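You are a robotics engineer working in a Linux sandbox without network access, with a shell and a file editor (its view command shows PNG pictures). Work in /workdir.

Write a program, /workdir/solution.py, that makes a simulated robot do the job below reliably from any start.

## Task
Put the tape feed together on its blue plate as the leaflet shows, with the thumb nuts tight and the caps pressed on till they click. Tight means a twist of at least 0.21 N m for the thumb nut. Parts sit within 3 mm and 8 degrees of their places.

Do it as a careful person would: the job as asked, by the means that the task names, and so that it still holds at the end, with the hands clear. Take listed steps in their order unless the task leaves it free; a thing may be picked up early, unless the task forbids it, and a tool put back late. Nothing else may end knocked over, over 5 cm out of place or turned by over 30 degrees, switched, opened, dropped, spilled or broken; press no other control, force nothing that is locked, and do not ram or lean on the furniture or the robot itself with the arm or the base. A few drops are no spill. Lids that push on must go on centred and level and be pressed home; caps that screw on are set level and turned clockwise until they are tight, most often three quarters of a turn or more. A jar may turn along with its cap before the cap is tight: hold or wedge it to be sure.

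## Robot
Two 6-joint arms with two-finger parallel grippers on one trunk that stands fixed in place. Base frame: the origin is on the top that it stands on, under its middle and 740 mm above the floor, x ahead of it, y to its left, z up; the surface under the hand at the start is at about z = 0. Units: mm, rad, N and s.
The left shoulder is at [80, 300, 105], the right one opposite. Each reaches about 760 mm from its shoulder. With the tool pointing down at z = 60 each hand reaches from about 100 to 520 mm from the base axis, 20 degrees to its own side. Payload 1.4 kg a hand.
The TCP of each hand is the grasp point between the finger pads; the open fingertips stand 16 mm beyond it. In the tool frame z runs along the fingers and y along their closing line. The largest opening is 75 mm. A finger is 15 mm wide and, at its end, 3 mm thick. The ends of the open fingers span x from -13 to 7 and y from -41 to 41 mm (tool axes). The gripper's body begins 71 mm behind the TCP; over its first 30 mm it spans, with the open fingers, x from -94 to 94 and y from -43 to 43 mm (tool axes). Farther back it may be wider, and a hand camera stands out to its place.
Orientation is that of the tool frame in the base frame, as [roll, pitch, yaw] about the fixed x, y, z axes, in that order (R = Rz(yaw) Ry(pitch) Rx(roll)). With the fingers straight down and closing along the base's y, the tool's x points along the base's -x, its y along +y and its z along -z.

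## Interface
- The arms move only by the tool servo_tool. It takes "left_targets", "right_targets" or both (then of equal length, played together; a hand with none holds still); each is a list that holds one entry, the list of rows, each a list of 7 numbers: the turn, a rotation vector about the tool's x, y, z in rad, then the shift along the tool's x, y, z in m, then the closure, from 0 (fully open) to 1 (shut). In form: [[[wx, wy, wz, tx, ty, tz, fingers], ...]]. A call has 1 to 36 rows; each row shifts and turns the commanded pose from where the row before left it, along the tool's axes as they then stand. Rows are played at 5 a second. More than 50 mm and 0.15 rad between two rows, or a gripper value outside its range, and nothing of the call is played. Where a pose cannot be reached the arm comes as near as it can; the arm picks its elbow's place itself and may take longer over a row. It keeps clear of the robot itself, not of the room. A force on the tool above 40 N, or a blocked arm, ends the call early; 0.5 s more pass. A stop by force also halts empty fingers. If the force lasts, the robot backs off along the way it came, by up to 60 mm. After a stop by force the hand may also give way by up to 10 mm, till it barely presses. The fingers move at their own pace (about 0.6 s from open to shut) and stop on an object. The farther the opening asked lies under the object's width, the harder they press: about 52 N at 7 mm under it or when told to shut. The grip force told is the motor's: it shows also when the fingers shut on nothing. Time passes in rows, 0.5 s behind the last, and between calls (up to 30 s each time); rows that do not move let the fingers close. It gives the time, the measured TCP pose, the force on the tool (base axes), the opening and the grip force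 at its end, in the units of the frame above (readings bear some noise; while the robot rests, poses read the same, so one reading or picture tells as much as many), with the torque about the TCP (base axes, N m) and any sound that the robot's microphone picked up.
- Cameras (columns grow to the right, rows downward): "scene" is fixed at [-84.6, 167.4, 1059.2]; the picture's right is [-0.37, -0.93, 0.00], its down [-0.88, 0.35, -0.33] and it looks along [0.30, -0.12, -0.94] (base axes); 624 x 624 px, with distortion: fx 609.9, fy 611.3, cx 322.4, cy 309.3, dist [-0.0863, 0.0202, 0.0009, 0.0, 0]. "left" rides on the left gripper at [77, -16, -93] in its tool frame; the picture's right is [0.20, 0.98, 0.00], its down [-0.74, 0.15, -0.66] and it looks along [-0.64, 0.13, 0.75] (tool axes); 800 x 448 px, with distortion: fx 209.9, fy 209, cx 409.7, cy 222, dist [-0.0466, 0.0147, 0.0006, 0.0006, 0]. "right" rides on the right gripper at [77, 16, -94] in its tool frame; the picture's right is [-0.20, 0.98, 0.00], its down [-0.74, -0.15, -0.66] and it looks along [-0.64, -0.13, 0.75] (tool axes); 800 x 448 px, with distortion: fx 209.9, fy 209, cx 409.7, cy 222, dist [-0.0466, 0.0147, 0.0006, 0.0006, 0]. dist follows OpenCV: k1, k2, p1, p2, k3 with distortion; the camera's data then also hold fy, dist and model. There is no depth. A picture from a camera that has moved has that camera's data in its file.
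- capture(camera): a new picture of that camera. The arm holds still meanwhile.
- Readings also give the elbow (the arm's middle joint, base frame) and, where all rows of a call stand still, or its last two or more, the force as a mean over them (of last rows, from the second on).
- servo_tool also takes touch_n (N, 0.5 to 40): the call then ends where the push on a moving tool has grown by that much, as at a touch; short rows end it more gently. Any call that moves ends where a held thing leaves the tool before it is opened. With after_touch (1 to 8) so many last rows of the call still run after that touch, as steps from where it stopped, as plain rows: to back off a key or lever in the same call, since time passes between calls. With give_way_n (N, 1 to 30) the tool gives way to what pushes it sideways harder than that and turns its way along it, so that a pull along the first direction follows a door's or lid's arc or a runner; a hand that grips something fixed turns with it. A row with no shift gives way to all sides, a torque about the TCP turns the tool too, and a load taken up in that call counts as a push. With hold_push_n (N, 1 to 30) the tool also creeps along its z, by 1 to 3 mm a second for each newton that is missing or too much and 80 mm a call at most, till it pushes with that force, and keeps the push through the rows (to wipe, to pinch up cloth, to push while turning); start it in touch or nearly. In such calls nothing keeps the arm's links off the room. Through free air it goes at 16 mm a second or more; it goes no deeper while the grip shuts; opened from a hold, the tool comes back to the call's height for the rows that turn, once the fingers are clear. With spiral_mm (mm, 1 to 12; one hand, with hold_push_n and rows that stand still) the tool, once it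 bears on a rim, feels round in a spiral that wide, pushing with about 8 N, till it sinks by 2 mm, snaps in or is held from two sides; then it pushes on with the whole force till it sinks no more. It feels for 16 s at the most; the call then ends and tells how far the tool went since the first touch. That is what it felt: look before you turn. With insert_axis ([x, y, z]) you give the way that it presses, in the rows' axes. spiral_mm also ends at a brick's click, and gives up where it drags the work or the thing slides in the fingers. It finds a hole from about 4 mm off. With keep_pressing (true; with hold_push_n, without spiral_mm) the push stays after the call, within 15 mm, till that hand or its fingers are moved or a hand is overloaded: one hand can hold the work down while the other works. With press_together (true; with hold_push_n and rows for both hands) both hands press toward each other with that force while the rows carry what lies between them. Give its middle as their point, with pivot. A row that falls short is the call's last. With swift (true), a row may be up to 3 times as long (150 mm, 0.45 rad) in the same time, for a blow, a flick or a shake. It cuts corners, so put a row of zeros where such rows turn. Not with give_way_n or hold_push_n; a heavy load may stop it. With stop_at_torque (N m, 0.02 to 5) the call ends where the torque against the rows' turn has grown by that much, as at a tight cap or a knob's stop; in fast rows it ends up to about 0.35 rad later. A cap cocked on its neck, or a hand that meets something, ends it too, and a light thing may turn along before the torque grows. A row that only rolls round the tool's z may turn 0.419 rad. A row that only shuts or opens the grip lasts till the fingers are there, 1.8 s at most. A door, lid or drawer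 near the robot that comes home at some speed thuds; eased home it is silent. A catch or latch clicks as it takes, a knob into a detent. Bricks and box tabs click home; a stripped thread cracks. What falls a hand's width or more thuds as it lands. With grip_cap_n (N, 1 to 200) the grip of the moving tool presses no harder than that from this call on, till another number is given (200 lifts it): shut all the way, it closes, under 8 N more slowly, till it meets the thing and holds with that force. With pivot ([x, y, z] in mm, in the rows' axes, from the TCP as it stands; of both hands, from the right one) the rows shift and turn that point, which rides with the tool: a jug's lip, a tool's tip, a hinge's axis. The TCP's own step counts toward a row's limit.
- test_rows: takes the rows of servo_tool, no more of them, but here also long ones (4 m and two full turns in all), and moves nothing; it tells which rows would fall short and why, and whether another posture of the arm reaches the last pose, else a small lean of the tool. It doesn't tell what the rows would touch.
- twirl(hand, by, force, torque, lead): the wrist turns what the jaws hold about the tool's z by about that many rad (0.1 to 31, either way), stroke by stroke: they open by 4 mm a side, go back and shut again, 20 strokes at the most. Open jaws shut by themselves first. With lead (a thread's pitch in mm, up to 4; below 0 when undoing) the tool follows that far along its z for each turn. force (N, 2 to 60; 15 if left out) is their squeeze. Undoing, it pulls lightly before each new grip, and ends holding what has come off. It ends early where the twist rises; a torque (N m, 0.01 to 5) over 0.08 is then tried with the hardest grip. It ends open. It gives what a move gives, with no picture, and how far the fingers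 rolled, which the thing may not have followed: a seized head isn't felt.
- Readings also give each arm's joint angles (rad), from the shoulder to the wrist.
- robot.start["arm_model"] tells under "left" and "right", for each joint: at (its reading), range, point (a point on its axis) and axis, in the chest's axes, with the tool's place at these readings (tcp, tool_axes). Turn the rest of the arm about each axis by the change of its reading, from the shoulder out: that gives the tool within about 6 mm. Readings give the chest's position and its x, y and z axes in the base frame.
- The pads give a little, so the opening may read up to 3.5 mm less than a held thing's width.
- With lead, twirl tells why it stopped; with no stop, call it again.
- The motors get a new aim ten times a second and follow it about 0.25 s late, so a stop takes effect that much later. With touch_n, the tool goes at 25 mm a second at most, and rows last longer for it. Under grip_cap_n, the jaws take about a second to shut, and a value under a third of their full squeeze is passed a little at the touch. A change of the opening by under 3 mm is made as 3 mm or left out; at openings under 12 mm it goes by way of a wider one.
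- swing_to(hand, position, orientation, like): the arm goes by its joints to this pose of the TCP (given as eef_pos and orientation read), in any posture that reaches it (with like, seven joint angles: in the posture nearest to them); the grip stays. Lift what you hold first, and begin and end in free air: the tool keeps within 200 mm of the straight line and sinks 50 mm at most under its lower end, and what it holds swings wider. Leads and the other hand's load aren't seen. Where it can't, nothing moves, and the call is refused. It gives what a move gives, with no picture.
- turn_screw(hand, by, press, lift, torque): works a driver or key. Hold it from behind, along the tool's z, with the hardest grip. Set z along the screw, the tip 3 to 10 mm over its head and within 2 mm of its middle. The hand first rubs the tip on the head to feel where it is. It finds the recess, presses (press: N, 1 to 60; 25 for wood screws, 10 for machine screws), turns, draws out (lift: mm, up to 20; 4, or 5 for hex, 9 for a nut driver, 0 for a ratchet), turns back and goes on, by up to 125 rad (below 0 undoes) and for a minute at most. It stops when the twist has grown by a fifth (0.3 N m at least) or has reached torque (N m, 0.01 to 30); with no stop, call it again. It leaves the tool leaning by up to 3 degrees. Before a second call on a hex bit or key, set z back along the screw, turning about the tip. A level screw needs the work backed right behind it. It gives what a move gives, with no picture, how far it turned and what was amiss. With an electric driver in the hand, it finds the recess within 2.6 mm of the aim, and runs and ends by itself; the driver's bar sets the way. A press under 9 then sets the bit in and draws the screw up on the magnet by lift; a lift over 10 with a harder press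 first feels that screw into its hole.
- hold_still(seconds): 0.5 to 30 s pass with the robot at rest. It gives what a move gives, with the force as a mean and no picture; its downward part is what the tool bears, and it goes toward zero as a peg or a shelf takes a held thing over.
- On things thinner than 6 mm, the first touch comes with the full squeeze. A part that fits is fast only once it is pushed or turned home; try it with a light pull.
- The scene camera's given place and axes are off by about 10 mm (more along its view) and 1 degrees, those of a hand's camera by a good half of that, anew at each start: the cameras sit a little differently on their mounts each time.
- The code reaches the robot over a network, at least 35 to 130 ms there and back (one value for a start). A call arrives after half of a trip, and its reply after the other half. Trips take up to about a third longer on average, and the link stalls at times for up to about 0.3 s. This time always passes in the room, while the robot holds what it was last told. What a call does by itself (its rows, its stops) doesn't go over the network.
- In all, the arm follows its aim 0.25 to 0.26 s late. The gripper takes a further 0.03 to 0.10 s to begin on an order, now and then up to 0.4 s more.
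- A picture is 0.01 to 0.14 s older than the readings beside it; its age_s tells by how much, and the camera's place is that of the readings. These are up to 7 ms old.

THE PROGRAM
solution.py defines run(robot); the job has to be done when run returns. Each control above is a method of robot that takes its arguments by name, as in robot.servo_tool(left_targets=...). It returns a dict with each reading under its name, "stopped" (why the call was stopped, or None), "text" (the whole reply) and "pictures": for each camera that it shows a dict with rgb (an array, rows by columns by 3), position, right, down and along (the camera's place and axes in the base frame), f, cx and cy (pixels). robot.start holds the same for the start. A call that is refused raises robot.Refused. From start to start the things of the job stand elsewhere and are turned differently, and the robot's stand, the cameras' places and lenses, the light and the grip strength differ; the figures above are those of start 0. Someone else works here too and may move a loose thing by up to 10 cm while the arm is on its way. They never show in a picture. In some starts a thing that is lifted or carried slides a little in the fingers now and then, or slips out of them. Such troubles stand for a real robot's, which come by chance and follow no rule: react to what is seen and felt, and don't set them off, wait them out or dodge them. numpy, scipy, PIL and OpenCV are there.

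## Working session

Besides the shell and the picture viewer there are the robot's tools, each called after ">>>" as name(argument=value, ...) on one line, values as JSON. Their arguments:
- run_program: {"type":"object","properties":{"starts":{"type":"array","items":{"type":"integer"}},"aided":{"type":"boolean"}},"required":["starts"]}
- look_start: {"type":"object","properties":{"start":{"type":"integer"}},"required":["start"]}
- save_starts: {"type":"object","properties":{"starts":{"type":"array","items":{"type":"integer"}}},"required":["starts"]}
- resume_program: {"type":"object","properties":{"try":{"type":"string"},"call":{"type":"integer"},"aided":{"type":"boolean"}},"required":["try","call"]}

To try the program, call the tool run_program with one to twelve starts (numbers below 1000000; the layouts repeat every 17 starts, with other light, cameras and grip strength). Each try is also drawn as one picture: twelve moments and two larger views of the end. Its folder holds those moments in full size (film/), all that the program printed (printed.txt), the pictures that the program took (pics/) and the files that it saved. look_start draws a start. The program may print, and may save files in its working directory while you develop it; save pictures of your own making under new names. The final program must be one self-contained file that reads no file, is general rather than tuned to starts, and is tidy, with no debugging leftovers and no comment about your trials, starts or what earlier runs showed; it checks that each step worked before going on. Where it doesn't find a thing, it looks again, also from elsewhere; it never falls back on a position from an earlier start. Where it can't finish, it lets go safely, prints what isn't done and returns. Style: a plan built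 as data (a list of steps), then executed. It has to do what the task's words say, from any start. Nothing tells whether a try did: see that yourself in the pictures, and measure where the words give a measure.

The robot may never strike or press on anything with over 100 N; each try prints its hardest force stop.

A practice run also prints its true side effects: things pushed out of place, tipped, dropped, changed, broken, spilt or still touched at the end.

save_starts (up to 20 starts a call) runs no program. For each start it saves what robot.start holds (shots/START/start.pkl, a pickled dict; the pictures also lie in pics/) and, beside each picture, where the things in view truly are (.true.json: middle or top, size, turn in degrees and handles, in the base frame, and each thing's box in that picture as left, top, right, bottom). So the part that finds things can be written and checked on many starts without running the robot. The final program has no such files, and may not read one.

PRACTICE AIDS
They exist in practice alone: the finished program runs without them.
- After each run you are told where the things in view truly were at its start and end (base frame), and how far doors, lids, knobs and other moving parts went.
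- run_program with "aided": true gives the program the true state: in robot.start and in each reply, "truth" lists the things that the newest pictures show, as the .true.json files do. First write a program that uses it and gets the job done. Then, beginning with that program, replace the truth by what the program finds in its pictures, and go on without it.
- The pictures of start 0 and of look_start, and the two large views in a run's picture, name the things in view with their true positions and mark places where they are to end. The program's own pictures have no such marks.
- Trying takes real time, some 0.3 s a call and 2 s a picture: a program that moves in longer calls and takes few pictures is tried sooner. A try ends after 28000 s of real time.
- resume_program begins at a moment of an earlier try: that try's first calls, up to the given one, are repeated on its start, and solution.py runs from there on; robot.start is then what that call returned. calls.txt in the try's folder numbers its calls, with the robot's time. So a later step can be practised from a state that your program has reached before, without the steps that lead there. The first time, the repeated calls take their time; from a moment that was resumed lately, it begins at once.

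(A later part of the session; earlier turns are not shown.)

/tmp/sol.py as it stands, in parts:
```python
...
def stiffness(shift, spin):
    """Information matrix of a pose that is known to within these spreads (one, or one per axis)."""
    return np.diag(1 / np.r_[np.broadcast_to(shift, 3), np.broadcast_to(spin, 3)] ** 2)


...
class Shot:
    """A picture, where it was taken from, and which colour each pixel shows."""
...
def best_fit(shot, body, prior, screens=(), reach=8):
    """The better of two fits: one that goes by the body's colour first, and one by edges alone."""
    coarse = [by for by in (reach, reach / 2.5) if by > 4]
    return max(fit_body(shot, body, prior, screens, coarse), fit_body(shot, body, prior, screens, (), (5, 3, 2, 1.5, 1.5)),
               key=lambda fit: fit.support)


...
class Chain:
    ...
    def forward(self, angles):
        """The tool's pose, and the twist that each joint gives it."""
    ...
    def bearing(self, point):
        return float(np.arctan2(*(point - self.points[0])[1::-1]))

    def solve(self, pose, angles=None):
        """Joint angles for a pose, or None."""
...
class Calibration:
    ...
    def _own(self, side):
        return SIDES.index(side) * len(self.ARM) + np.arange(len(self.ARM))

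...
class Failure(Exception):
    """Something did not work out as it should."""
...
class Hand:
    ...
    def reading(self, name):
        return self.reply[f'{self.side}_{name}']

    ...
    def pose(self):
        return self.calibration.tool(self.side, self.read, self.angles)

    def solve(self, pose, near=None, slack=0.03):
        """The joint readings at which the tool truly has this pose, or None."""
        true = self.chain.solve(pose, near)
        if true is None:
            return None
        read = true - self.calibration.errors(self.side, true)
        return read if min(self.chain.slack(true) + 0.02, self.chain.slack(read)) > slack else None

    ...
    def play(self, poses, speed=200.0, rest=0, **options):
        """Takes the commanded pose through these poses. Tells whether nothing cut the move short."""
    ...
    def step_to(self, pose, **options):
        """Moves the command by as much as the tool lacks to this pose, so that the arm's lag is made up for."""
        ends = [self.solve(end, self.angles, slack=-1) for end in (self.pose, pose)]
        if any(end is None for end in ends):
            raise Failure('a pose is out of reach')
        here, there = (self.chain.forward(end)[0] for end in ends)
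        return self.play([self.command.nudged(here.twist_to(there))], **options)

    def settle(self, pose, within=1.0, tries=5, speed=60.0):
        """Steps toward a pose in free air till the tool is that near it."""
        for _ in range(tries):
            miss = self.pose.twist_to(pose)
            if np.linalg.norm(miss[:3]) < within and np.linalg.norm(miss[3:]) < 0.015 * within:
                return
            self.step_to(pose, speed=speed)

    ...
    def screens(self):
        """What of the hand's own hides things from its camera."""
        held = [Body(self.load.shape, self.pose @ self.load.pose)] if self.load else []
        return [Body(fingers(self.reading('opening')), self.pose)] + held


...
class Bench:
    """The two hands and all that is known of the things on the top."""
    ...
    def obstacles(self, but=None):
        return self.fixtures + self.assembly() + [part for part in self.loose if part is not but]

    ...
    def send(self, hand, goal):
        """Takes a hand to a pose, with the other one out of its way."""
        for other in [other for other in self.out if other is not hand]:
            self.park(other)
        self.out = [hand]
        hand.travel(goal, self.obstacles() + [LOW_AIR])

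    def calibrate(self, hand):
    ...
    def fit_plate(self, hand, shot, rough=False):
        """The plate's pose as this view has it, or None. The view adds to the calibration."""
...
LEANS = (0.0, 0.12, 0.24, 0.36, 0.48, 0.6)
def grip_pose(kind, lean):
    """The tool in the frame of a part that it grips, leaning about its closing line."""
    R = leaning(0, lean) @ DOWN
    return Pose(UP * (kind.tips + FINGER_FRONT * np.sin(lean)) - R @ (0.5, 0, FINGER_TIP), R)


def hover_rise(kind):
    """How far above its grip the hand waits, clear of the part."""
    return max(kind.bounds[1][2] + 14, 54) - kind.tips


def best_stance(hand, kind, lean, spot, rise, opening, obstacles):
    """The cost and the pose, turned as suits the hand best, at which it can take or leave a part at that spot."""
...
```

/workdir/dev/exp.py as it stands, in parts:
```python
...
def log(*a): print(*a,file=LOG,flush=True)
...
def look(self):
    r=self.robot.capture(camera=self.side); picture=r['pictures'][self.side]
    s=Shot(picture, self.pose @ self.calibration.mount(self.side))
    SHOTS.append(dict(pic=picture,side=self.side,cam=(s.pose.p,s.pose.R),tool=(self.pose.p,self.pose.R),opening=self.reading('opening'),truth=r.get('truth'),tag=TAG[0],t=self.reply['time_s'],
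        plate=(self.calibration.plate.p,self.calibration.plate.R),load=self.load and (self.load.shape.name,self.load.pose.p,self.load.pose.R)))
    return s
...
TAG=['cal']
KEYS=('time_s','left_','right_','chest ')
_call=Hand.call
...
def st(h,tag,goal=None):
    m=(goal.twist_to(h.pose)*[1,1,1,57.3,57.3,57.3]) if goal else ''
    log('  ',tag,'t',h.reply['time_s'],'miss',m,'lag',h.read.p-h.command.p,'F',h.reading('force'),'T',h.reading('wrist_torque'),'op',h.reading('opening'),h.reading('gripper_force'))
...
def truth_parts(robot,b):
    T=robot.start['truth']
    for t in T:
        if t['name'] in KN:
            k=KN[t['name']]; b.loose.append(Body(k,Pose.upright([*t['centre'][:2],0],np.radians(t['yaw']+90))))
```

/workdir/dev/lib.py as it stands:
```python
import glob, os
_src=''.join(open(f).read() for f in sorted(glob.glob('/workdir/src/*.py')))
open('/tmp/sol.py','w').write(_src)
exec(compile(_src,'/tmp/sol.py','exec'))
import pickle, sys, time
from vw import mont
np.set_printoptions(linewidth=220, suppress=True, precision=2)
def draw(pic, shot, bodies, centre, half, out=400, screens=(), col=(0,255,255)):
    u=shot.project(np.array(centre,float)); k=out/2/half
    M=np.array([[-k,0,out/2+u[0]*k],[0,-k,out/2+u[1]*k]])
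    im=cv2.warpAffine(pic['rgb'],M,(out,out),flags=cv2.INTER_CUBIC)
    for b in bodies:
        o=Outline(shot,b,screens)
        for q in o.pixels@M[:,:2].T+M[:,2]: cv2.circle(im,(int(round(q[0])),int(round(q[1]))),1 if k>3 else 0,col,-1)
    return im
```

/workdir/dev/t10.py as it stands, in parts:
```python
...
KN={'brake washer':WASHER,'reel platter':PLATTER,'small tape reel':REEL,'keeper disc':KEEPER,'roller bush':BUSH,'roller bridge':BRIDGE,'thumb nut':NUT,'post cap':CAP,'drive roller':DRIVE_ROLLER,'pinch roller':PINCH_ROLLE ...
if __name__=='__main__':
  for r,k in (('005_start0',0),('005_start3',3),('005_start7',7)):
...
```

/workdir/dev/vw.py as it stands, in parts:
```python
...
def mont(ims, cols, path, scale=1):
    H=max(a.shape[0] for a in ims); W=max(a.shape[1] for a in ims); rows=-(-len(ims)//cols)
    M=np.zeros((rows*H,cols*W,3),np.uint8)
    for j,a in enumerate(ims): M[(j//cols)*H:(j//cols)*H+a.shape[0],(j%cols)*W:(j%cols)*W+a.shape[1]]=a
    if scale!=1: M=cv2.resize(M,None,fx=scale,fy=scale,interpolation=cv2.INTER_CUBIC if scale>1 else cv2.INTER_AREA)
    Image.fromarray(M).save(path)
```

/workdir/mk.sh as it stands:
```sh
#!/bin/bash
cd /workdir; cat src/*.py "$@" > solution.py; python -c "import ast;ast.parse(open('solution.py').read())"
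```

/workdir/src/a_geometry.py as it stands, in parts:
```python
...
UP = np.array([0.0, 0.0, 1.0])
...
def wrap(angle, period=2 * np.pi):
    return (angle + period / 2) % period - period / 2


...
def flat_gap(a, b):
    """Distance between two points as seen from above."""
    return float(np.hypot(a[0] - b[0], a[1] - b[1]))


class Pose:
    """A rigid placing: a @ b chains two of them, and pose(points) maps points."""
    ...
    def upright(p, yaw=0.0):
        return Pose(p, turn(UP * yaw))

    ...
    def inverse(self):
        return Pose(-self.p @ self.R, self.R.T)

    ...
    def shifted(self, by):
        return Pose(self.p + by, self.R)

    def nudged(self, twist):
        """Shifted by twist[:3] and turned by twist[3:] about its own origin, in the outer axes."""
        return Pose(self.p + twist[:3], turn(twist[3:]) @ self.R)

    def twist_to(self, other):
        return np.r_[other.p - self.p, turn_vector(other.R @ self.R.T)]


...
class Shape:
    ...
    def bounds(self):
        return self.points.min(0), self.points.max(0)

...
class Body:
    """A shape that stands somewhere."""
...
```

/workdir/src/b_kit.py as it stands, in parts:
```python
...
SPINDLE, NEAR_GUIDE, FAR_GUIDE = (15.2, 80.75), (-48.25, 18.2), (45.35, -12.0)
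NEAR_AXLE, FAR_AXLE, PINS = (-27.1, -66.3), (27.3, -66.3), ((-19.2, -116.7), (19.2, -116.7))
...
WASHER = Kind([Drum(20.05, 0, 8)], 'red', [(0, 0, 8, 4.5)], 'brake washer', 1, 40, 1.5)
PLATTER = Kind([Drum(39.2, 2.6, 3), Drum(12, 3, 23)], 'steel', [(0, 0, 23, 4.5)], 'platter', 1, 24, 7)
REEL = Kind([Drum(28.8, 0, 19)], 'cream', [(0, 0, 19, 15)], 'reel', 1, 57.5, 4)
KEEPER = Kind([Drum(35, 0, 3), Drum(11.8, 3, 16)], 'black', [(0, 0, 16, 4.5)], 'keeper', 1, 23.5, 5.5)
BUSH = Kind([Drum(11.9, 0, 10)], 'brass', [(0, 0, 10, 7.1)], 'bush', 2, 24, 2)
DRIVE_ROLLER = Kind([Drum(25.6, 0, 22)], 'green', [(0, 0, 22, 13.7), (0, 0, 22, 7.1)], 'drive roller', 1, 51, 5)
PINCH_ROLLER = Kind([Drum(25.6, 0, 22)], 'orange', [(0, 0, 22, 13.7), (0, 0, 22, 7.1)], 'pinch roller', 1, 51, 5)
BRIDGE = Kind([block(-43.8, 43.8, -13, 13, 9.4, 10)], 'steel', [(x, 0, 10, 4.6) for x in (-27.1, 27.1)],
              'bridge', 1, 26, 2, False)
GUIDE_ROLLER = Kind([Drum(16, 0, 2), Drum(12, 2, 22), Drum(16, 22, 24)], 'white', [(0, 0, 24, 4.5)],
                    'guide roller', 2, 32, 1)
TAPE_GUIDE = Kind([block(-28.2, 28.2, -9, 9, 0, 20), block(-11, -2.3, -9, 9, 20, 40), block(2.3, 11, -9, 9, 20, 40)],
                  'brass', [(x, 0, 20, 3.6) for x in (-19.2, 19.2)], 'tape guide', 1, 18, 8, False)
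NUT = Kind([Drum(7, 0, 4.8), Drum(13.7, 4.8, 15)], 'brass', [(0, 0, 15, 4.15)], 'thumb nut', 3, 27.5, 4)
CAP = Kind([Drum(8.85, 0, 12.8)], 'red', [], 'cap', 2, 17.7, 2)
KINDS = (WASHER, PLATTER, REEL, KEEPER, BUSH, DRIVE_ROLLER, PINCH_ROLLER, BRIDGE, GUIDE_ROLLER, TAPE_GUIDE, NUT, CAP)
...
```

```bash
cd /workdir; grep -E "^[a-zA-Z]|>>|cap z|push|nut z|twirl|truth|spiral|stuck" runs/009_start0/log.txt | cut -c1-330
```

```text
left [ 0.1 -0.3 -0.6 -2.3 -0.1 -0.8  0.3 -0.3  0.3 -0.1] [378.7  19.1   0. ]
right [-0.7 -0.3 -0.4 -2.1 -1.8 -3.2  0.3 -0.3  0.7  0.2] [379.3  18.9   0. ]
bush right cost 0.8 lean 0.12 yaws 0.6 0.6 1.6s
bush right cost 1.2 lean 0.00 yaws 1.4 1.8 1.3s
brake washer left cost 0.4 lean 0.12 yaws -1.3 -0.5 0.5s
    >> None ['the left tool went since the first touch: [0.4, -0.1, 0.0]']
   spiral t 168.4 miss [ 0.7  1.1  5.5 -0.1  0.1 -0.6] lag [-1.   1.5  7.2] F [0.1, -0.6, 7.6] T [-0.02, -0.04, -0.01] op 36.8 51.8
    >> None ['left hand out of reach, approached as far as the arm can: row 4 (row 4: joint 4 at its end (1 is at the shoulder); short by 10.0 mm and 0.0 rad)']
platter left cost 0.4 lean 0.12 yaws 0.0 -0.5 0.5s
pinch roller right cost 0.6 lean 0.12 yaws -0.3 0.6 0.5s
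drive roller right cost 3.4 lean 0.24 yaws 0.0 0.2 0.8s
guide roller right cost 0.9 lean 0.24 yaws 1.1 1.0 1.5s
guide roller right cost 1.2 lean 0.12 yaws -1.2 0.9 0.8s
reel left cost 0.9 lean 0.12 yaws -1.4 -0.5 0.8s
bridge right cost 4.4 lean 0.12 yaws -0.1 0.0 0.2s
keeper left cost 0.4 lean 0.12 yaws -0.0 -0.5 0.5s
tape guide right cost 3.0 lean 0.24 yaws -1.5 0.0 0.1s
cap right cost 0.8 lean 0.12 yaws 0.2 0.9 1.0s
   cap z=50.7 t 463.4 miss [-0.6 -0.4  0.  -0.3 -0.  -0.2] lag [-1.6 -1.5 -0.4] F [3.4, 3.8, 1.3] T [-0.03, 0.02, 0.0] op 16.8 51.7
   cap z=47.8 t 464.3 miss [-0.1 -1.1 -0.   0.2 -0.2 -0.3] lag [-1.6 -2.6  0.6] F [1.9, 3.4, 4.2] T [-0.01, 0.03, -0.03] op 16.8 51.9
   cap z=47.2 t 465.3 miss [-0.8 -0.6 -0.   0.2 -0.1  0.2] lag [-2.4 -3.3  3.9] F [-2.7, -3.7, 3.3] T [0.02, -0.01, -0.06] op 16.8 52.0
    >> None ['heard: snap']
   cap z=45.5 t 466.4 miss [-1.2  0.1  0.  -0.3  0.1  0.4] lag [-3.5 -3.2  6.3] F [-1.8, -5.0, 7.1] T [0.13, -0.09, -0.03] op 16.8 51.9
   push 10 z=45.3 t 468.9 miss [-1.2 -0.2  0.  -0.4  0.2  0.4] lag [-3.5 -3.5  6.1] F [-0.8, -2.4, 10.7] T [0.19, -0.09, 0.0] op 16.8 52.3
   push 20 z=44.5 t 471.5 miss [-1.6 -0.5  0.  -0.1  0.   0.4] lag [-3.9 -3.8  5.2] F [1.4, -0.8, 21.8] T [0.14, -0.04, -0.05] op 16.8 51.9
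   push 30 z=37.9 t 474.1 miss [-2.6 -2.3  0.  -0.4  0.2  0.4] lag [-5.  -5.6 -1.3] F [0.4, -2.0, 29.3] T [0.18, -0.02, -0.03] op 16.8 51.3
    >> stopped in row 1 (right hand): the force on the tool passed its limit at 40 N (the readings are from after the stop); the commanded pose is now the measured one ['stops so far: 1, the hardest at 40 N', 'stopped in row 1 (right hand): the force on the tool passed its limit at 40 N (the readings are from after the stop); th
    >> None ['stops so far: 1, the hardest at 40 N']
cap left cost 1.5 lean 0.36 yaws -1.3 -0.7 0.7s
    >> None ['stops so far: 1, the hardest at 40 N']
    >> None ['stops so far: 1, the hardest at 40 N']
    >> None ['stops so far: 1, the hardest at 40 N']
    >> None ['stops so far: 1, the hardest at 40 N']
    >> None ['stops so far: 1, the hardest at 40 N']
    >> None ['stops so far: 1, the hardest at 40 N']
    >> None ['stops so far: 1, the hardest at 40 N']
    >> None ['stops so far: 1, the hardest at 40 N']
    >> None ['stops so far: 1, the hardest at 40 N']
    >> None ['stops so far: 1, the hardest at 40 N']
    >> None ['stops so far: 1, the hardest at 40 N']
    >> None ['stops so far: 1, the hardest at 40 N']
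    >> None ['stops so far: 1, the hardest at 40 N']
    >> None ['stops so far: 1, the hardest at 40 N']
    >> None ['stops so far: 1, the hardest at 40 N']
    >> None ['stops so far: 1, the hardest at 40 N']
    >> None ['stops so far: 1, the hardest at 40 N']
    >> None ['stops so far: 1, the hardest at 40 N']
    >> None ['stops so far: 1, the hardest at 40 N']
    >> None ['stops so far: 1, the hardest at 40 N']
   cap z=54.9 t 509.4 miss [ 1.2 -1.1 -0.  -0.3 -0.4  0.1] lag [ 4.8  1.7 -2.1] F [2.0, -2.2, 7.4] T [0.0, 0.03, -0.04] op 16.8 52.1
    >> None ['stops so far: 1, the hardest at 40 N']
   cap z=53.9 t 510.3 miss [ 0.9 -0.8 -0.  -0.4 -0.6  0.1] lag [5.8 0.9 0.8] F [1.5, -1.1, 12.8] T [0.01, 0.0, 0.01] op 16.8 52.6
    >> None ['stops so far: 1, the hardest at 40 N']
   cap z=53.1 t 511.3 miss [ 1.2 -0.9 -0.  -0.5 -0.7  0.1] lag [7.  0.1 3.9] F [-3.4, 1.6, 13.7] T [-0.01, -0.08, 0.0] op 16.8 52.0
    >> None ['stops so far: 1, the hardest at 40 N']
   cap z=52.6 t 512.3 miss [ 1.3 -0.9 -0.  -0.3 -0.4  0. ] lag [ 8.3 -0.8  7.2] F [-1.4, 0.7, 18.6] T [-0.01, -0.01, -0.01] op 16.8 51.8
    >> None ['stops so far: 1, the hardest at 40 N']
   push 10 z=53.6 t 514.9 miss [ 1.5 -1.  -0.  -0.3 -0.4  0. ] lag [ 8.5 -0.9  8.2] F [-0.9, 2.4, 10.6] T [-0.06, -0.07, 0.01] op 16.8 52.1
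    >> None ['stops so far: 1, the hardest at 40 N']
   push 20 z=52.0 t 517.4 miss [ 1.9 -1.  -0.  -0.2 -0.5  0.1] lag [ 8.9 -0.9  6.6] F [-1.2, 0.9, 19.9] T [0.03, 0.0, 0.01] op 16.8 51.7
    >> None ['stops so far: 1, the hardest at 40 N']
   push 30 z=37.0 t 520.0 miss [ 6.5 -3.5 -0.  -0.4 -0.8  0.1] lag [13.5 -3.4 -8.4] F [-0.5, 2.2, 26.1] T [-0.09, -0.03, 0.06] op 16.8 52.0
    >> None ['stops so far: 1, the hardest at 40 N']
    >> None ['stops so far: 1, the hardest at 40 N']
thumb nut right cost 0.5 lean 0.00 yaws 1.0 1.5 0.4s
    >> None ['stops so far: 1, the hardest at 40 N']
    >> None ['stops so far: 1, the hardest at 40 N']
    >> None ['stops so far: 1, the hardest at 40 N']
    >> None ['stops so far: 1, the hardest at 40 N']
    >> None ['stops so far: 1, the hardest at 40 N']
    >> None ['stops so far: 1, the hardest at 40 N']
    >> None ['stops so far: 1, the hardest at 40 N']
    >> None ['stops so far: 1, the hardest at 40 N']
    >> None ['stops so far: 1, the hardest at 40 N']
    >> None ['stops so far: 1, the hardest at 40 N']
    >> None ['stops so far: 1, the hardest at 40 N']
    >> None ['stops so far: 1, the hardest at 40 N']
    >> None ['stops so far: 1, the hardest at 40 N']
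    >> None ['stops so far: 1, the hardest at 40 N']
    >> None ['stops so far: 1, the hardest at 40 N']
    >> None ['stops so far: 1, the hardest at 40 N']
    >> None ['stops so far: 1, the hardest at 40 N']
    >> None ['stops so far: 1, the hardest at 40 N']
   nut z=70.2 t 551.4 miss [-0.5 -1.3  0.   0.  -0.   0. ] lag [ 0.2 -0.2 -1.9] F [2.0, 4.5, 10.1] T [0.1, 0.0, 0.03] op 26.4 51.9
    >> the grip shut on nothing ['stops so far: 1, the hardest at 40 N', 'fingers rolled: 2.443', 'strokes: 2', 'stopped: the grip shut on nothing']
   twirl z=58.2 t 582.9 miss [-5.7  7.4  0.   0.1 -0.2 38.4] lag [0. 0. 0.] F [2.0, 3.2, 1.5] T [0.02, -0.02, -0.01] op 7.0 41.0
      truth []
    >> the twist at the wrist rose to the torque asked for ['stops so far: 1, the hardest at 40 N', 'fingers rolled: 1.85', 'strokes: 4', 'stopped: the twist at the wrist rose to the torque asked for']
   twirl z=55.6 t 625.1 miss [   1.2   -2.9   -0.    -0.4   -0.7 -150.1] lag [0. 0. 0.] F [-1.0, -1.2, -0.7] T [-0.03, 0.02, -0.03] op 14.4 0.1
      truth []
    >> None ['stops so far: 1, the hardest at 40 N']
    >> None ['stops so far: 1, the hardest at 40 N']
NO PLAN thumb nut
thumb nut right cost 1.3 lean 0.00 yaws 1.0 -1.3 0.2s
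    >> None ['stops so far: 1, the hardest at 40 N']
    >> None ['stops so far: 1, the hardest at 40 N']
    >> None ['stops so far: 1, the hardest at 40 N']
    >> None ['stops so far: 1, the hardest at 40 N']
    >> None ['stops so far: 1, the hardest at 40 N']
    >> None ['stops so far: 1, the hardest at 40 N']
    >> None ['stops so far: 1, the hardest at 40 N']
    >> None ['stops so far: 1, the hardest at 40 N']
    >> None ['stops so far: 1, the hardest at 40 N']
    >> None ['stops so far: 1, the hardest at 40 N']
    >> None ['stops so far: 1, the hardest at 40 N']
    >> None ['stops so far: 1, the hardest at 40 N']
    >> None ['stops so far: 1, the hardest at 40 N']
    >> None ['stops so far: 1, the hardest at 40 N']
    >> None ['stops so far: 1, the hardest at 40 N']
    >> None ['stops so far: 1, the hardest at 40 N']
    >> None ['stops so far: 1, the hardest at 40 N']
    >> None ['stops so far: 1, the hardest at 40 N']
    >> None ['stops so far: 1, the hardest at 40 N']
   nut z=68.8 t 655.9 miss [-0.4  0.2 -0.  -0.1 -0.1  0.2] lag [-1.5 -1.1  0.6] F [1.7, 0.7, 0.0] T [-0.07, 0.01, 0.01] op 26.4 51.4
    >> the arm has no room for the strokes ['stops so far: 1, the hardest at 40 N', 'fingers rolled: 0.541', 'strokes: 2', 'stopped: the arm has no room for the strokes']
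   twirl z=64.5 t 674.5 miss [  2.5  -6.4   0.    0.4  -0.2 -11.6] lag [0. 0. 0.] F [-1.2, -0.2, -0.1] T [0.0, 0.07, 0.03] op 27.2 13.6
      truth [([392.0, -46.0, 70.0], -140.0, 0, [62.0, 77.0])]
    >> the grip shut on nothing ['stops so far: 1, the hardest at 40 N', 'fingers rolled: 1.78', 'strokes: 5', 'stopped: the grip shut on nothing']
   twirl z=54.0 t 723.5 miss [ 11.9 -11.5  -0.1  -2.8  -2.6  27.9] lag [0. 0. 0.] F [1.7, 0.7, 0.2] T [0.01, -0.05, -0.01] op 24.0 1.3
      truth [([392.0, -46.0, 70.0], 151.0, 0, [62.0, 77.0])]
    >> the jaws are shut, and hold nothing ['stops so far: 1, the hardest at 40 N', 'fingers rolled: 0.0', 'strokes: 0', 'stopped: the jaws are shut, and hold nothing']
   twirl z=53.6 t 725.6 miss [ 19.2 -16.   -0.3  -4.4  -4.   27.6] lag [0. 0. 0.] F [3.7, -3.1, 0.5] T [-0.02, -0.01, -0.02] op 0.0 40.4
      truth [([392.0, -46.0, 70.0], -177.0, 0, [62.0, 77.0])]
    >> the jaws are shut, and hold nothing ['stops so far: 1, the hardest at 40 N', 'fingers rolled: 0.0', 'strokes: 0', 'stopped: the jaws are shut, and hold nothing']
   twirl z=53.7 t 727.8 miss [ 19.2 -16.1  -0.3  -4.4  -4.   27.6] lag [0. 0. 0.] F [3.8, -2.9, 0.1] T [-0.02, 0.0, 0.01] op 0.0 39.9
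      truth [([392.0, -46.0, 70.0], -177.0, 0, [62.0, 77.0])]
    >> the jaws are shut, and hold nothing ['stops so far: 1, the hardest at 40 N', 'fingers rolled: 0.0', 'strokes: 0', 'stopped: the jaws are shut, and hold nothing']
   twirl z=53.7 t 730.0 miss [ 19.2 -16.1  -0.3  -4.4  -4.   27.6] lag [0. 0. 0.] F [4.0, -3.8, 0.5] T [-0.03, 0.0, -0.02] op 0.0 40.3
      truth [([392.0, -46.0, 70.0], -177.0, 0, [62.0, 77.0])]
    >> the jaws are shut, and hold nothing ['stops so far: 1, the hardest at 40 N', 'fingers rolled: 0.0', 'strokes: 0', 'stopped: the jaws are shut, and hold nothing']
   twirl z=53.7 t 732.1 miss [ 19.2 -16.1  -0.3  -4.4  -4.   27.6] lag [0. 0. 0.] F [4.2, -3.6, -0.1] T [-0.04, -0.01, 0.01] op 0.0 39.5
      truth [([392.0, -46.0, 70.0], -177.0, 0, [62.0, 77.0])]
    >> the jaws are shut, and hold nothing ['stops so far: 1, the hardest at 40 N', 'fingers rolled: 0.0', 'strokes: 0', 'stopped: the jaws are shut, and hold nothing']
   twirl z=53.7 t 734.3 miss [ 19.2 -16.1  -0.3  -4.4  -4.   27.6] lag [0. 0. 0.] F [4.0, -2.9, -0.1] T [0.02, -0.01, 0.02] op 0.0 39.8
      truth [([392.0, -46.0, 70.0], -177.0, 0, [62.0, 77.0])]
    >> the jaws are shut, and hold nothing ['stops so far: 1, the hardest at 40 N', 'fingers rolled: 0.0', 'strokes: 0', 'stopped: the jaws are shut, and hold nothing']
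   twirl z=53.7 t 736.5 miss [ 19.2 -16.   -0.3  -4.4  -4.   27.6] lag [0. 0. 0.] F [3.8, -2.7, 0.6] T [-0.03, -0.02, 0.02] op 0.0 40.0
      truth [([392.0, -46.0, 70.0], -177.0, 0, [62.0, 77.0])]
    >> None ['stops so far: 1, the hardest at 40 N']
    >> None ['stops so far: 1, the hardest at 40 N']
```

```bash
cd /workdir; sed -i "s/KEYS=('time_s',/KEYS=('stops so far','time_s',/" dev/exp.py; grep -v "stops so far: 1, the hardest at 40 N'\]$" runs/009_start0/log.txt > /tmp/l.txt; awk '/^brake washer/,/^platter/' /tmp/l.txt | cut -c1-150; awk '/^cap left/,/cap z=54/' /tmp/l.txt | cut -c1-150;  awk '/^thumb nut right cost 0.5/,/nut z=/' /tmp/l.txt | cut -c1-150
cat > dev/sv.py <<'E'
import sys; sys.path.insert(0,'dev')
from lib import *
KB={k.name:k for k in KINDS}
def show(run,pats,half=90,out=400,cols=4,path='v/a.png',idx=None):
    L=pickle.load(open(f'runs/{run}/shots.pkl','rb')); ims=[]
    for i,e in enumerate(L):
        if (idx is None and any(p in e['tag'] for p in pats)) or (idx is not None and i in idx):
            S=Shot(e['pic'],Pose(*e['cam'])); T=Pose(*e['tool']); B=[]
            if e['load']: B.append(Body(KB[e['load'][0]],T@Pose(*e['load'][1:])))
            im=draw(e['pic'],S,B,T([0,0,25]),half,out)
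            cv2.putText(im,'%d %s %.0f'%(i,e['tag'],e['t']),(4,16),0,0.5,(255,255,0)); ims.append(im)
    mont(ims,cols,path)
if __name__=='__main__':
    a=sys.argv[2:]
    half=int(a.pop(0)[1:]) if a[0][0]=='h' and a[0][1:].isdigit() else 80
    show(sys.argv[1],a,half,idx=[int(x) for x in a] if a[0].isdigit() else None)
E
python dev/sv.py 009_start0 washer ' cap'
```

```text
brake washer left cost 0.4 lean 0.12 yaws -1.3 -0.5 0.5s
   seen [13.9 -4.   0.8] 0.98 1.00 1.00
   above t 138.3 miss  lag [-2.3  1.6 -0.1] F [-0.3, -2.5, 0.9] T [0.07, 0.02, 0.04] op 64.0 0.1
   near t 139.0 miss [-0.2 -0.4  6.6 -0.2 -0.2 -0.1] lag [-2.5  1.1  2.4] F [-0.6, -0.2, 1.2] T [0.02, 0.06, 0.06] op 64.0 0.0
   at t 140.6 miss [ 0.4  0.6 -0.   0.2  0.2 -0.2] lag [-1.2  2.5  2.4] F [-0.8, 1.7, 9.2] T [-0.07, 0.16, 0.02] op 64.0 0.0
   seen [-0.7 -0.6  0.5] 0.98 1.00 1.00
   shut t 142.2 miss [-0.6  0.1 -0.2  0.1  0.1 -0.4] lag [-2.2  2.   2.2] F [0.9, -2.0, 8.5] T [0.04, -0.04, 0.03] op 36.8 51.8
   lift t 143.3 miss  lag [ 0.1 -3.4 -0.1] F [-0.1, -0.8, -1.4] T [-0.05, 0.05, -0.01] op 36.8 51.9
   held [-2.   0.3 20. ] [-2.1  0.3  2.3  0.1 -1.7 -0. ] 0.97 1.00 0.75
   over t 146.5 miss [ 2.4 -1.3  1.1 -0.4 -0.8 -0.6] lag [ 2.3 -1.2  0.9] F [-3.8, 2.3, -1.1] T [-0.03, -0.01, -0.04] op 36.8 52.3
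   held [-2.8  0.4 20.9] [-0.7  0.1  0.9  0.  -0.8 -0. ] 0.97 1.00 0.75
   plate [-1.  -0.6 -0.7]
   aim5.0 t 148.6 miss [-2.   1.3 -0.   0.   0.2  0.4] lag [-1.5  0.9  2.7] F [-1.0, 0.3, 0.0] T [0.01, 0.01, -0.04] op 36.8 52.1
   aim3.5 t 149.4 miss [-0.3 -0.1 -1.   0.1  0.3  0.4] lag [-1.8  0.7  1.8] F [-3.5, 2.8, -1.0] T [0.01, 0.03, 0.01] op 36.8 51.7
   aim2.5 t 150.2 miss [ 0.1 -0.2 -0.1 -0.   0.2  0.4] lag [-1.7  0.5  1.7] F [1.2, -1.3, 1.3] T [0.02, 0.04, 0.01] op 36.8 51.7
   in t 151.5 miss [-0.6  0.3  5.3 -0.1 -0.1  0. ] lag [-2.3  0.7  7. ] F [2.6, -1.0, 13.4] T [-0.03, -0.1, 0.02] op 36.8 51.9
    >> None ['the left tool went since the first touch: [0.4, -0.1, 0.0]']
   spiral t 168.4 miss [ 0.7  1.1  5.5 -0.1  0.1 -0.6] lag [-1.   1.5  7.2] F [0.1, -0.6, 7.6] T [-0.02, -0.04, -0.01] op 36.8 51.8
   down 60.4 t 169.6 miss [-0.9  0.8  9.6 -0.1 -0.2 -0.6] lag [-1.8  2.3 16.8] F [1.6, -0.6, 23.7] T [-0.19, -0.23, -0.02] op 36.8 52.1
   open t 170.5 miss  lag [1.2 0.3 6.8] F [-0.4, 1.2, 1.5] T [-0.03, 0.03, -0.02] op 49.8 0.0
    >> None ['left hand out of reach, approached as far as the arm can: row 4 (row 4: joint 4 at its end (1 is at the shoulder); short by 10.0 mm and 
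platter left cost 0.4 lean 0.12 yaws 0.0 -0.5 0.5s
cap left cost 1.5 lean 0.36 yaws -1.3 -0.7 0.7s
   seen [13.9 -1.9  3.1] 1.00 1.00 1.00
   above t 492.7 miss  lag [ 4.4  9.4 -7.3] F [0.1, 0.2, 1.0] T [0.07, -0.04, 0.05] op 41.6 0.1
   near t 493.7 miss [-0.3  1.   2.2  0.2  0.  -0.4] lag [ 4.1 10.4 -9.1] F [0.6, -2.5, 0.6] T [0.07, -0.01, 0.05] op 41.6 0.0
   at t 496.0 miss [ 0.3 -1.2  0.3 -0.  -0.  -0.2] lag [ 3.9  7.4 -6.8] F [0.3, -0.9, 0.9] T [0.06, -0.02, 0.0] op 41.6 0.1
   seen [-2.5  0.4  1.6] 0.83 1.00 1.00
   shut t 497.1 miss [-0.8 -1.4  0.4 -0.3  0.  -0.2] lag [ 2.8  7.2 -6.8] F [1.1, -5.3, 6.0] T [0.05, -0.02, -0.05] op 16.8 51.7
   lift t 498.5 miss  lag [ 3.2  3.  -6. ] F [-1.8, 6.4, -2.1] T [-0.07, -0.05, -0.02] op 16.8 51.4
   held [ 3.8 -0.1 17.9] [-0.  -0.1 -0.3  0.  -1.  -0. ] 0.83 1.00 0.65
   over t 502.4 miss [-3.   8.3 -6.7  1.7  1.3  0.4] lag [-3.2  8.3 -6.4] F [3.2, -2.6, 0.3] T [-0.02, 0.07, -0.02] op 16.8 51.9
   held [ 4.1 -0.2 17.5] [ 0.3 -0.1 -0.4 -0.  -0.1  0. ] 0.90 1.00 0.68
   plate [-1.2 -1.3  0.4]
   aim5.0 t 504.5 miss [ 0.3  1.8 -0.6  0.3 -0.5  0.1] lag [-1.7 10.9 -9.1] F [3.9, -3.0, 1.4] T [0.08, 0.02, -0.01] op 16.8 52.6
   aim3.5 t 505.3 miss [ 1.  -0.6  1.9 -0.5 -0.3 -0.1] lag [-0.7 10.2 -7.3] F [-2.2, 2.9, -2.3] T [0.02, 0.0, -0.01] op 16.8 52.3
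   aim2.5 t 506.1 miss [-0.8 -1.5  1.8 -0.5 -0.1 -0.2] lag [-1.5  8.8 -5.5] F [0.4, -0.3, 1.2] T [0.02, 0.04, -0.01] op 16.8 52.0
   aim2.0 t 506.9 miss [ 2.2 -1.7  0.1 -0.5 -0.   0.2] lag [ 0.8  7.  -5.5] F [-4.2, 3.4, -1.4] T [-0.04, -0.03, -0.01] op 16.8 51.7
   aim2.0 t 507.6 miss [ 1.6 -1.9  0.3 -0.4 -0.1 -0. ] lag [ 2.4  5.  -5.2] F [3.7, -2.7, 3.9] T [-0.02, 0.06, -0.03] op 16.8 51.8
   aim2.0 t 508.4 miss [ 1.1 -2.3  0.4 -0.4 -0.4 -0. ] lag [ 3.5  2.8 -5. ] F [0.6, 0.0, 1.0] T [-0.05, -0.01, -0.04] op 16.8 51.3
   cap z=54.9 t 509.4 miss [ 1.2 -1.1 -0.  -0.3 -0.4  0.1] lag [ 4.8  1.7 -2.1] F [2.0, -2.2, 7.4] T [0.0, 0.03, -0.04] op 16.8 52.1
thumb nut right cost 0.5 lean 0.00 yaws 1.0 1.5 0.4s
   seen [14.3  0.3  0.2] 0.88 1.00 1.00
   above t 538.2 miss  lag [-0.7 -1.4 -3. ] F [1.1, 1.6, 0.0] T [0.02, -0.08, -0.01] op 51.6 0.0
   near t 539.2 miss [-3.  -1.9  7.2 -0.3  0.3  0.7] lag [-3.7 -3.3  0.2] F [0.5, -0.3, 0.2] T [-0.04, 0.01, 0.01] op 51.6 0.2
   at t 539.9 miss [-0.1  0.1  0.2 -0.   0.1  0.3] lag [-3.8 -3.3  0.4] F [-0.9, 0.7, 1.4] T [0.0, 0.01, 0.03] op 51.6 0.0
   seen [-0.2  0.5  0.1] 0.87 1.00 1.00
   shut t 541.5 miss [ 0.2  0.8 -1.4 -0.   0.1  0.2] lag [-3.5 -2.6 -1.2] F [-1.4, -0.6, 2.7] T [0.01, -0.07, 0.02] op 26.4 51.5
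   lift t 542.7 miss  lag [ 1.4  2.3 -4.7] F [-0.4, 0.1, -0.7] T [0.02, -0.03, 0.01] op 26.4 51.9
   held [ 0.8 -0.3 18.2] [-0.1 -0.3 -0.3  0.1 -1.4  0. ] 0.96 1.00 0.82
   over t 545.4 miss [ -2.2   3.3 -11.    0.3   0.4  -1.3] lag [-2.3  3.2 -6.1] F [-2.4, -2.5, -1.5] T [0.08, 0.0, -0.03] op 26.4 51.4
   held [ 0.8 -0.3 18.5] [-0.   0.   0.3  0.   2.1  0. ] 0.89 1.00 0.82
   plate [ 1.3 -0.9  0.6]
   aim5.0 t 547.4 miss [ 0.4 -4.1  0.4 -1.7 -0.   0.1] lag [-2.3 -1.2 -5.1] F [2.1, 4.4, 0.1] T [-0.04, 0.0, -0.03] op 26.4 52.0
   aim3.5 t 548.1 miss [ 0.2 -1.1 -1.   0.1 -0.   0.3] lag [-2.2 -2.3 -6.2] F [0.8, 3.6, 0.0] T [-0.03, 0.01, -0.04] op 26.4 51.6
   aim2.5 t 548.9 miss [ 1.   0.4 -0.4  0.5 -0.1  0.3] lag [-1.2 -1.9 -6.7] F [-1.3, -0.3, -0.6] T [-0.05, -0.03, -0.01] op 26.4 51.9
   aim2.0 t 549.7 miss [ 1.8  3.   1.8  0.7 -0.5  0.3] lag [ 0.6  1.1 -5.1] F [-1.4, -2.8, -1.5] T [-0.01, -0.03, 0.04] op 26.4 51.6
   aim2.0 t 550.5 miss [ 0.2  0.  -0.6  0.1 -0.   0.1] lag [ 0.7  1.1 -5.7] F [-0.9, -1.0, -0.3] T [0.0, -0.06, 0.02] op 26.4 51.7
   nut z=70.2 t 551.4 miss [-0.5 -1.3  0.   0.  -0.   0. ] lag [ 0.2 -0.2 -1.9] F [2.0, 4.5, 10.1] T [0.1, 0.0, 0.03] op 26.4 51.9
```

View /workdir/v/a.png

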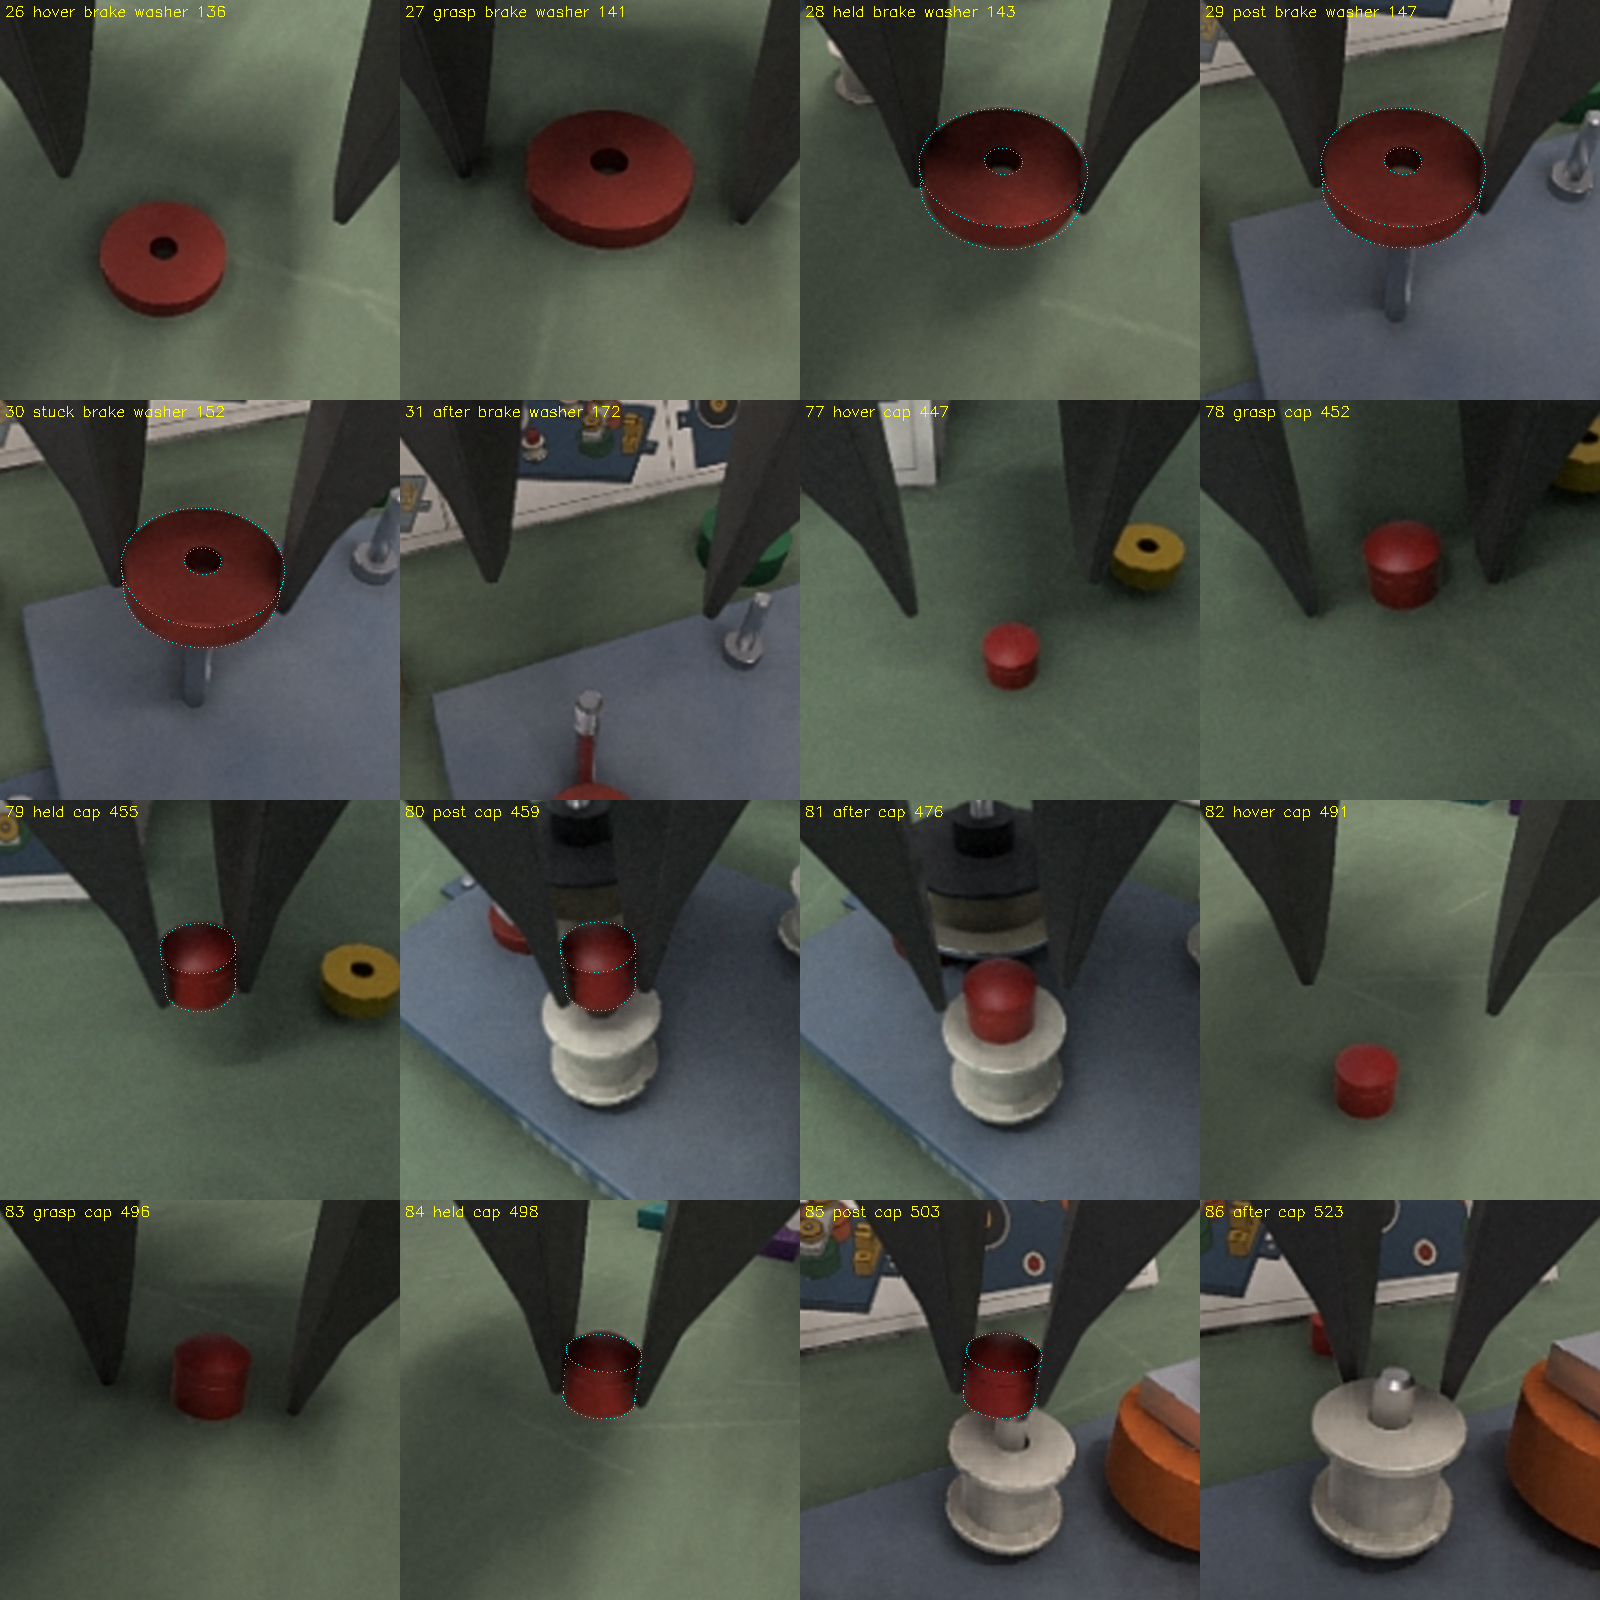

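```bash
cd /workdir
cat > dev/e2.py <<'E'
STEPS=[(BUSH,FAR_AXLE,12,70.4),(BUSH,NEAR_AXLE,12,70.4),(WASHER,SPINDLE,12,74.9),(PLATTER,SPINDLE,20,74.9),(PINCH_ROLLER,FAR_AXLE,22,70.4),(DRIVE_ROLLER,NEAR_AXLE,22,70.4),
 (GUIDE_ROLLER,FAR_GUIDE,20,53.5),(GUIDE_ROLLER,NEAR_GUIDE,20,53.5),(REEL,SPINDLE,23,74.9),(BRIDGE,(0.1,-66.3),44.4,70.4),(KEEPER,SPINDLE,43,74.9),(TAPE_GUIDE,(0,-116.7),12,27),
 (CAP,NEAR_GUIDE,45,53.5),(CAP,FAR_GUIDE,45,53.5),(NUT,NEAR_AXLE,54.4,70.4),(NUT,SPINDLE,59,74.9),(NUT,FAR_AXLE,54.4,70.4)]
def do(b,kind,at,seat,entry):
    plate=b.calibration.plate; opts=[]; t0=time.time()
    for part in b.loose:
        if part.shape is not kind: continue
        for h in b.hands:
            for lean in LEANS:
                c1,src=best_stance(h,kind,lean,part.pose,hover_rise(kind),min(75,kind.width+24),b.obstacles(part))
                if src is None: continue
                c2,dst=best_stance(h,kind,lean,plate@Pose((*at,seat)),entry-seat+16,kind.width+10,b.obstacles(part))
                if dst is not None: opts.append((c1+c2+3*lean,part,h,lean,src,dst))
    if not opts: log('NO PLAN',kind.name); return
    cost,part,h,lean,src,dst=min(opts,key=lambda o:o[0])
    log(kind.name,h.side,'cost %.1f lean %.2f yaws %.1f %.1f'%(cost,lean,src.yaw,dst.yaw),'%.1fs'%(time.time()-t0))
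    grip=grip_pose(kind,lean); h.asked=min(75,kind.width+24)
    b.send(h,(src@grip).shifted(UP*hover_rise(kind)))
    TAG[0]='hover '+kind.name
    shot=h.look(); f=best_fit(shot,part,stiffness([15,15,1],[0.004,0.004,0.1]),h.screens(),40)
    f=best_fit(shot,Body(kind,f.pose),stiffness([15,15,1],[0.004,0.004,0.1]),h.screens(),8)
    log('   seen',f.pose.p-part.pose.p,'%.2f %.2f %.2f'%(f.support,f.colour,f.share))
    yaw=src.yaw if kind.round else src.yaw+wrap(f.pose.yaw-src.yaw,np.pi)
    src=Pose.upright(f.pose.p,yaw); goal=src@grip
    h.settle(goal.shifted(UP*(kind.bounds[1][2]+8-kind.tips)),2.0)
    h.step_to(goal.shifted(UP*4),speed=60)
    h.settle(goal,1.5,3); st(h,'at',goal)
    TAG[0]='grasp '+kind.name
    shot=h.look(); f=best_fit(shot,Body(kind,src),stiffness([3,3,1.5],[0.004,0.004,0.03]),h.screens(),6)
    log('   seen',f.pose.p-src.p,'%.2f %.2f %.2f'%(f.support,f.colour,f.share))
    h.grip(kind.width-3.5 if kind is WASHER else 0); st(h,'shut',goal)
    held=h.pose.inverse@f.pose; held.p[1]=0
    h.load=Body(kind,held); b.loose.remove(part)
    h.step_to(h.pose.shifted(UP*hover_rise(kind)),speed=100)
    def refit(tag):
        TAG[0]=tag+' '+kind.name
        shot=h.look(); T=h.pose; A=np.kron(np.eye(2),T.R)
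        f=best_fit(shot,Body(kind,T@h.load.pose),A@stiffness([2,0.7,1.5],[0.01,0.02,0.02])@A.T,h.screens()[:1],6)
        new=T.inverse@f.pose
        log('   held',new.p,h.load.pose.twist_to(new)*[1,1,1,57.3,57.3,57.3],'%.2f %.2f %.2f'%(f.support,f.colour,f.share))
        if kind is not WASHER: h.load.pose=new
        return shot
    refit('held')
    local=plate.inverse@dst
    def aim(z): return (plate@local).shifted(plate.R[:,2]*(z-seat))@h.load.pose.inverse
    Z=lambda:(plate.inverse@h.pose@h.load.pose).p[2]
    b.send(h,aim(entry+15))
    h.step_to(aim(entry+7),speed=40)
    shot=refit('post'); seen=b.fit_plate(h,shot)
    log('   plate',None if seen is None else seen([*at,entry])-b.calibration.plate([*at,entry]))
    plate=seen or b.calibration.plate
    top=entry
    for attempt in range(8):
        for n,z in enumerate((4,2.5,2,2,2,2,2,2)):
            h.step_to(aim(top+z),speed=30)
            if n and flat_gap(h.pose.p,aim(0).p)<0.7: break
        st(h,'aimed %d'%n,aim(top+2))
        lack=0
        while lack<6 and Z()>seat+1:
            z=Z(); step=min(6 if z>top-5 else 10,z-seat+2)
            h.step_to(aim(z-step),speed=25); lack=max(0,lack+step-(z-Z())-0.5); st(h,'down z=%.1f'%Z(),aim(Z()))
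        if Z()<(entry-4 if kind in(CAP,NUT) else seat+3.5): break
        top=Z(); log('   BLOCKED at %.1f'%top); h.step_to(aim(top+lack+3),speed=30)
    else: raise Failure('blocked')
    if kind is CAP:
        for z in range(6):
            h.step_to(aim(Z()-3),speed=15); st(h,'cap z=%.1f'%Z(),aim(Z()))
            if 'snap' in h.reply['text'] or h.reading('force')[2]>20: break
    if kind is NUT:
        z=Z(); c=plate([*at,z]); br=h.chain.bearing(c); total=0
        ys=br+np.arange(-20,21)*0.1
        ok=[h.solve(Pose.upright(c,y)@grip,slack=0.06) is not None for y in ys]
        log('   range',''.join('#' if o else '.' for o in ok))
        i=j=int(np.argmin(np.abs(ys-br-wrap(dst.yaw-br))))
        while i>0 and ok[i-1]: i-=1
        while j<40 and ok[j+1]: j+=1
        lo,hi=ys[i],ys[j]; yaw=br+wrap(dst.yaw-br)
        def sweep(to,dz,**o):
            n=int(abs(to-yaw)/0.12)+1; P=[]
            for k in range(1,n+1):
                a=h.solve(Pose.upright(plate([*at,z+dz*k/n]),yaw+(to-yaw)*k/n)@grip,slack=-1); P.append(h.chain.forward(a)[0])
            return h.play(P,**o)
        h.load=None
        for k in range(40):
            ok=sweep(lo,-1.5,stop_at_torque=0.25); now=br+wrap(h.pose.yaw-br); total+=yaw-now; yaw=now
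            st(h,'stroke %.1f'%total,Pose.upright(plate([*at,z]),lo)@grip)
            if not ok:
                for m in range(3):
                    h.play([h.command.nudged(np.r_[0,0,0,0,0,-0.03])],rest=2); st(h,'more',Pose.upright(plate([*at,z]),yaw)@grip)
                    if h.reading('wrist_torque')[2]>0.5: break
            h.grip(kind.width+18)
            TAG[0]='stroke'; h.look(); tr=[t for t in SHOTS[-1]['truth'] if t['name']=='thumb nut' and t['centre'][2]>30]
            tr=min(tr,key=lambda t:flat_gap(t['centre'],c)); log('      truth',tr['centre'],tr['yaw'],tr['tilt'],tr['foot_top_z']); z=tr['foot_top_z'][0]
            if not ok: break
            sweep(hi,0); yaw=hi; st(h,'back',Pose.upright(plate([*at,z]),hi)@grip)
            h.settle(Pose.upright(plate([*at,z]),hi)@grip,2.0,3); h.grip(kind.width-5)
    h.grip(kind.width+10); st(h,'open')
    b.seated.append(Body(kind,Pose((*at,seat))))
    h.load=None
    h.step_to(h.pose.shifted(UP*(entry-seat+10)),speed=100)
    TAG[0]='after '+kind.name; h.look()
def experiment(robot):
    b=Bench(robot); truth_parts(robot,b); b.loose.append(Body(CAP,Pose((432,-221,0))))
    for h in b.hands: b.calibrate(h); log(h.side,np.degrees(b.calibration.values[b.calibration._own(h.side)[:10]]),b.calibration.plate.p)
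    for s in STEPS:
        try: do(b,*s)
        except Failure as e: log('FAIL',e); break
E
./mk.sh dev/exp.py dev/e2.py
```

```text
(no output)
```

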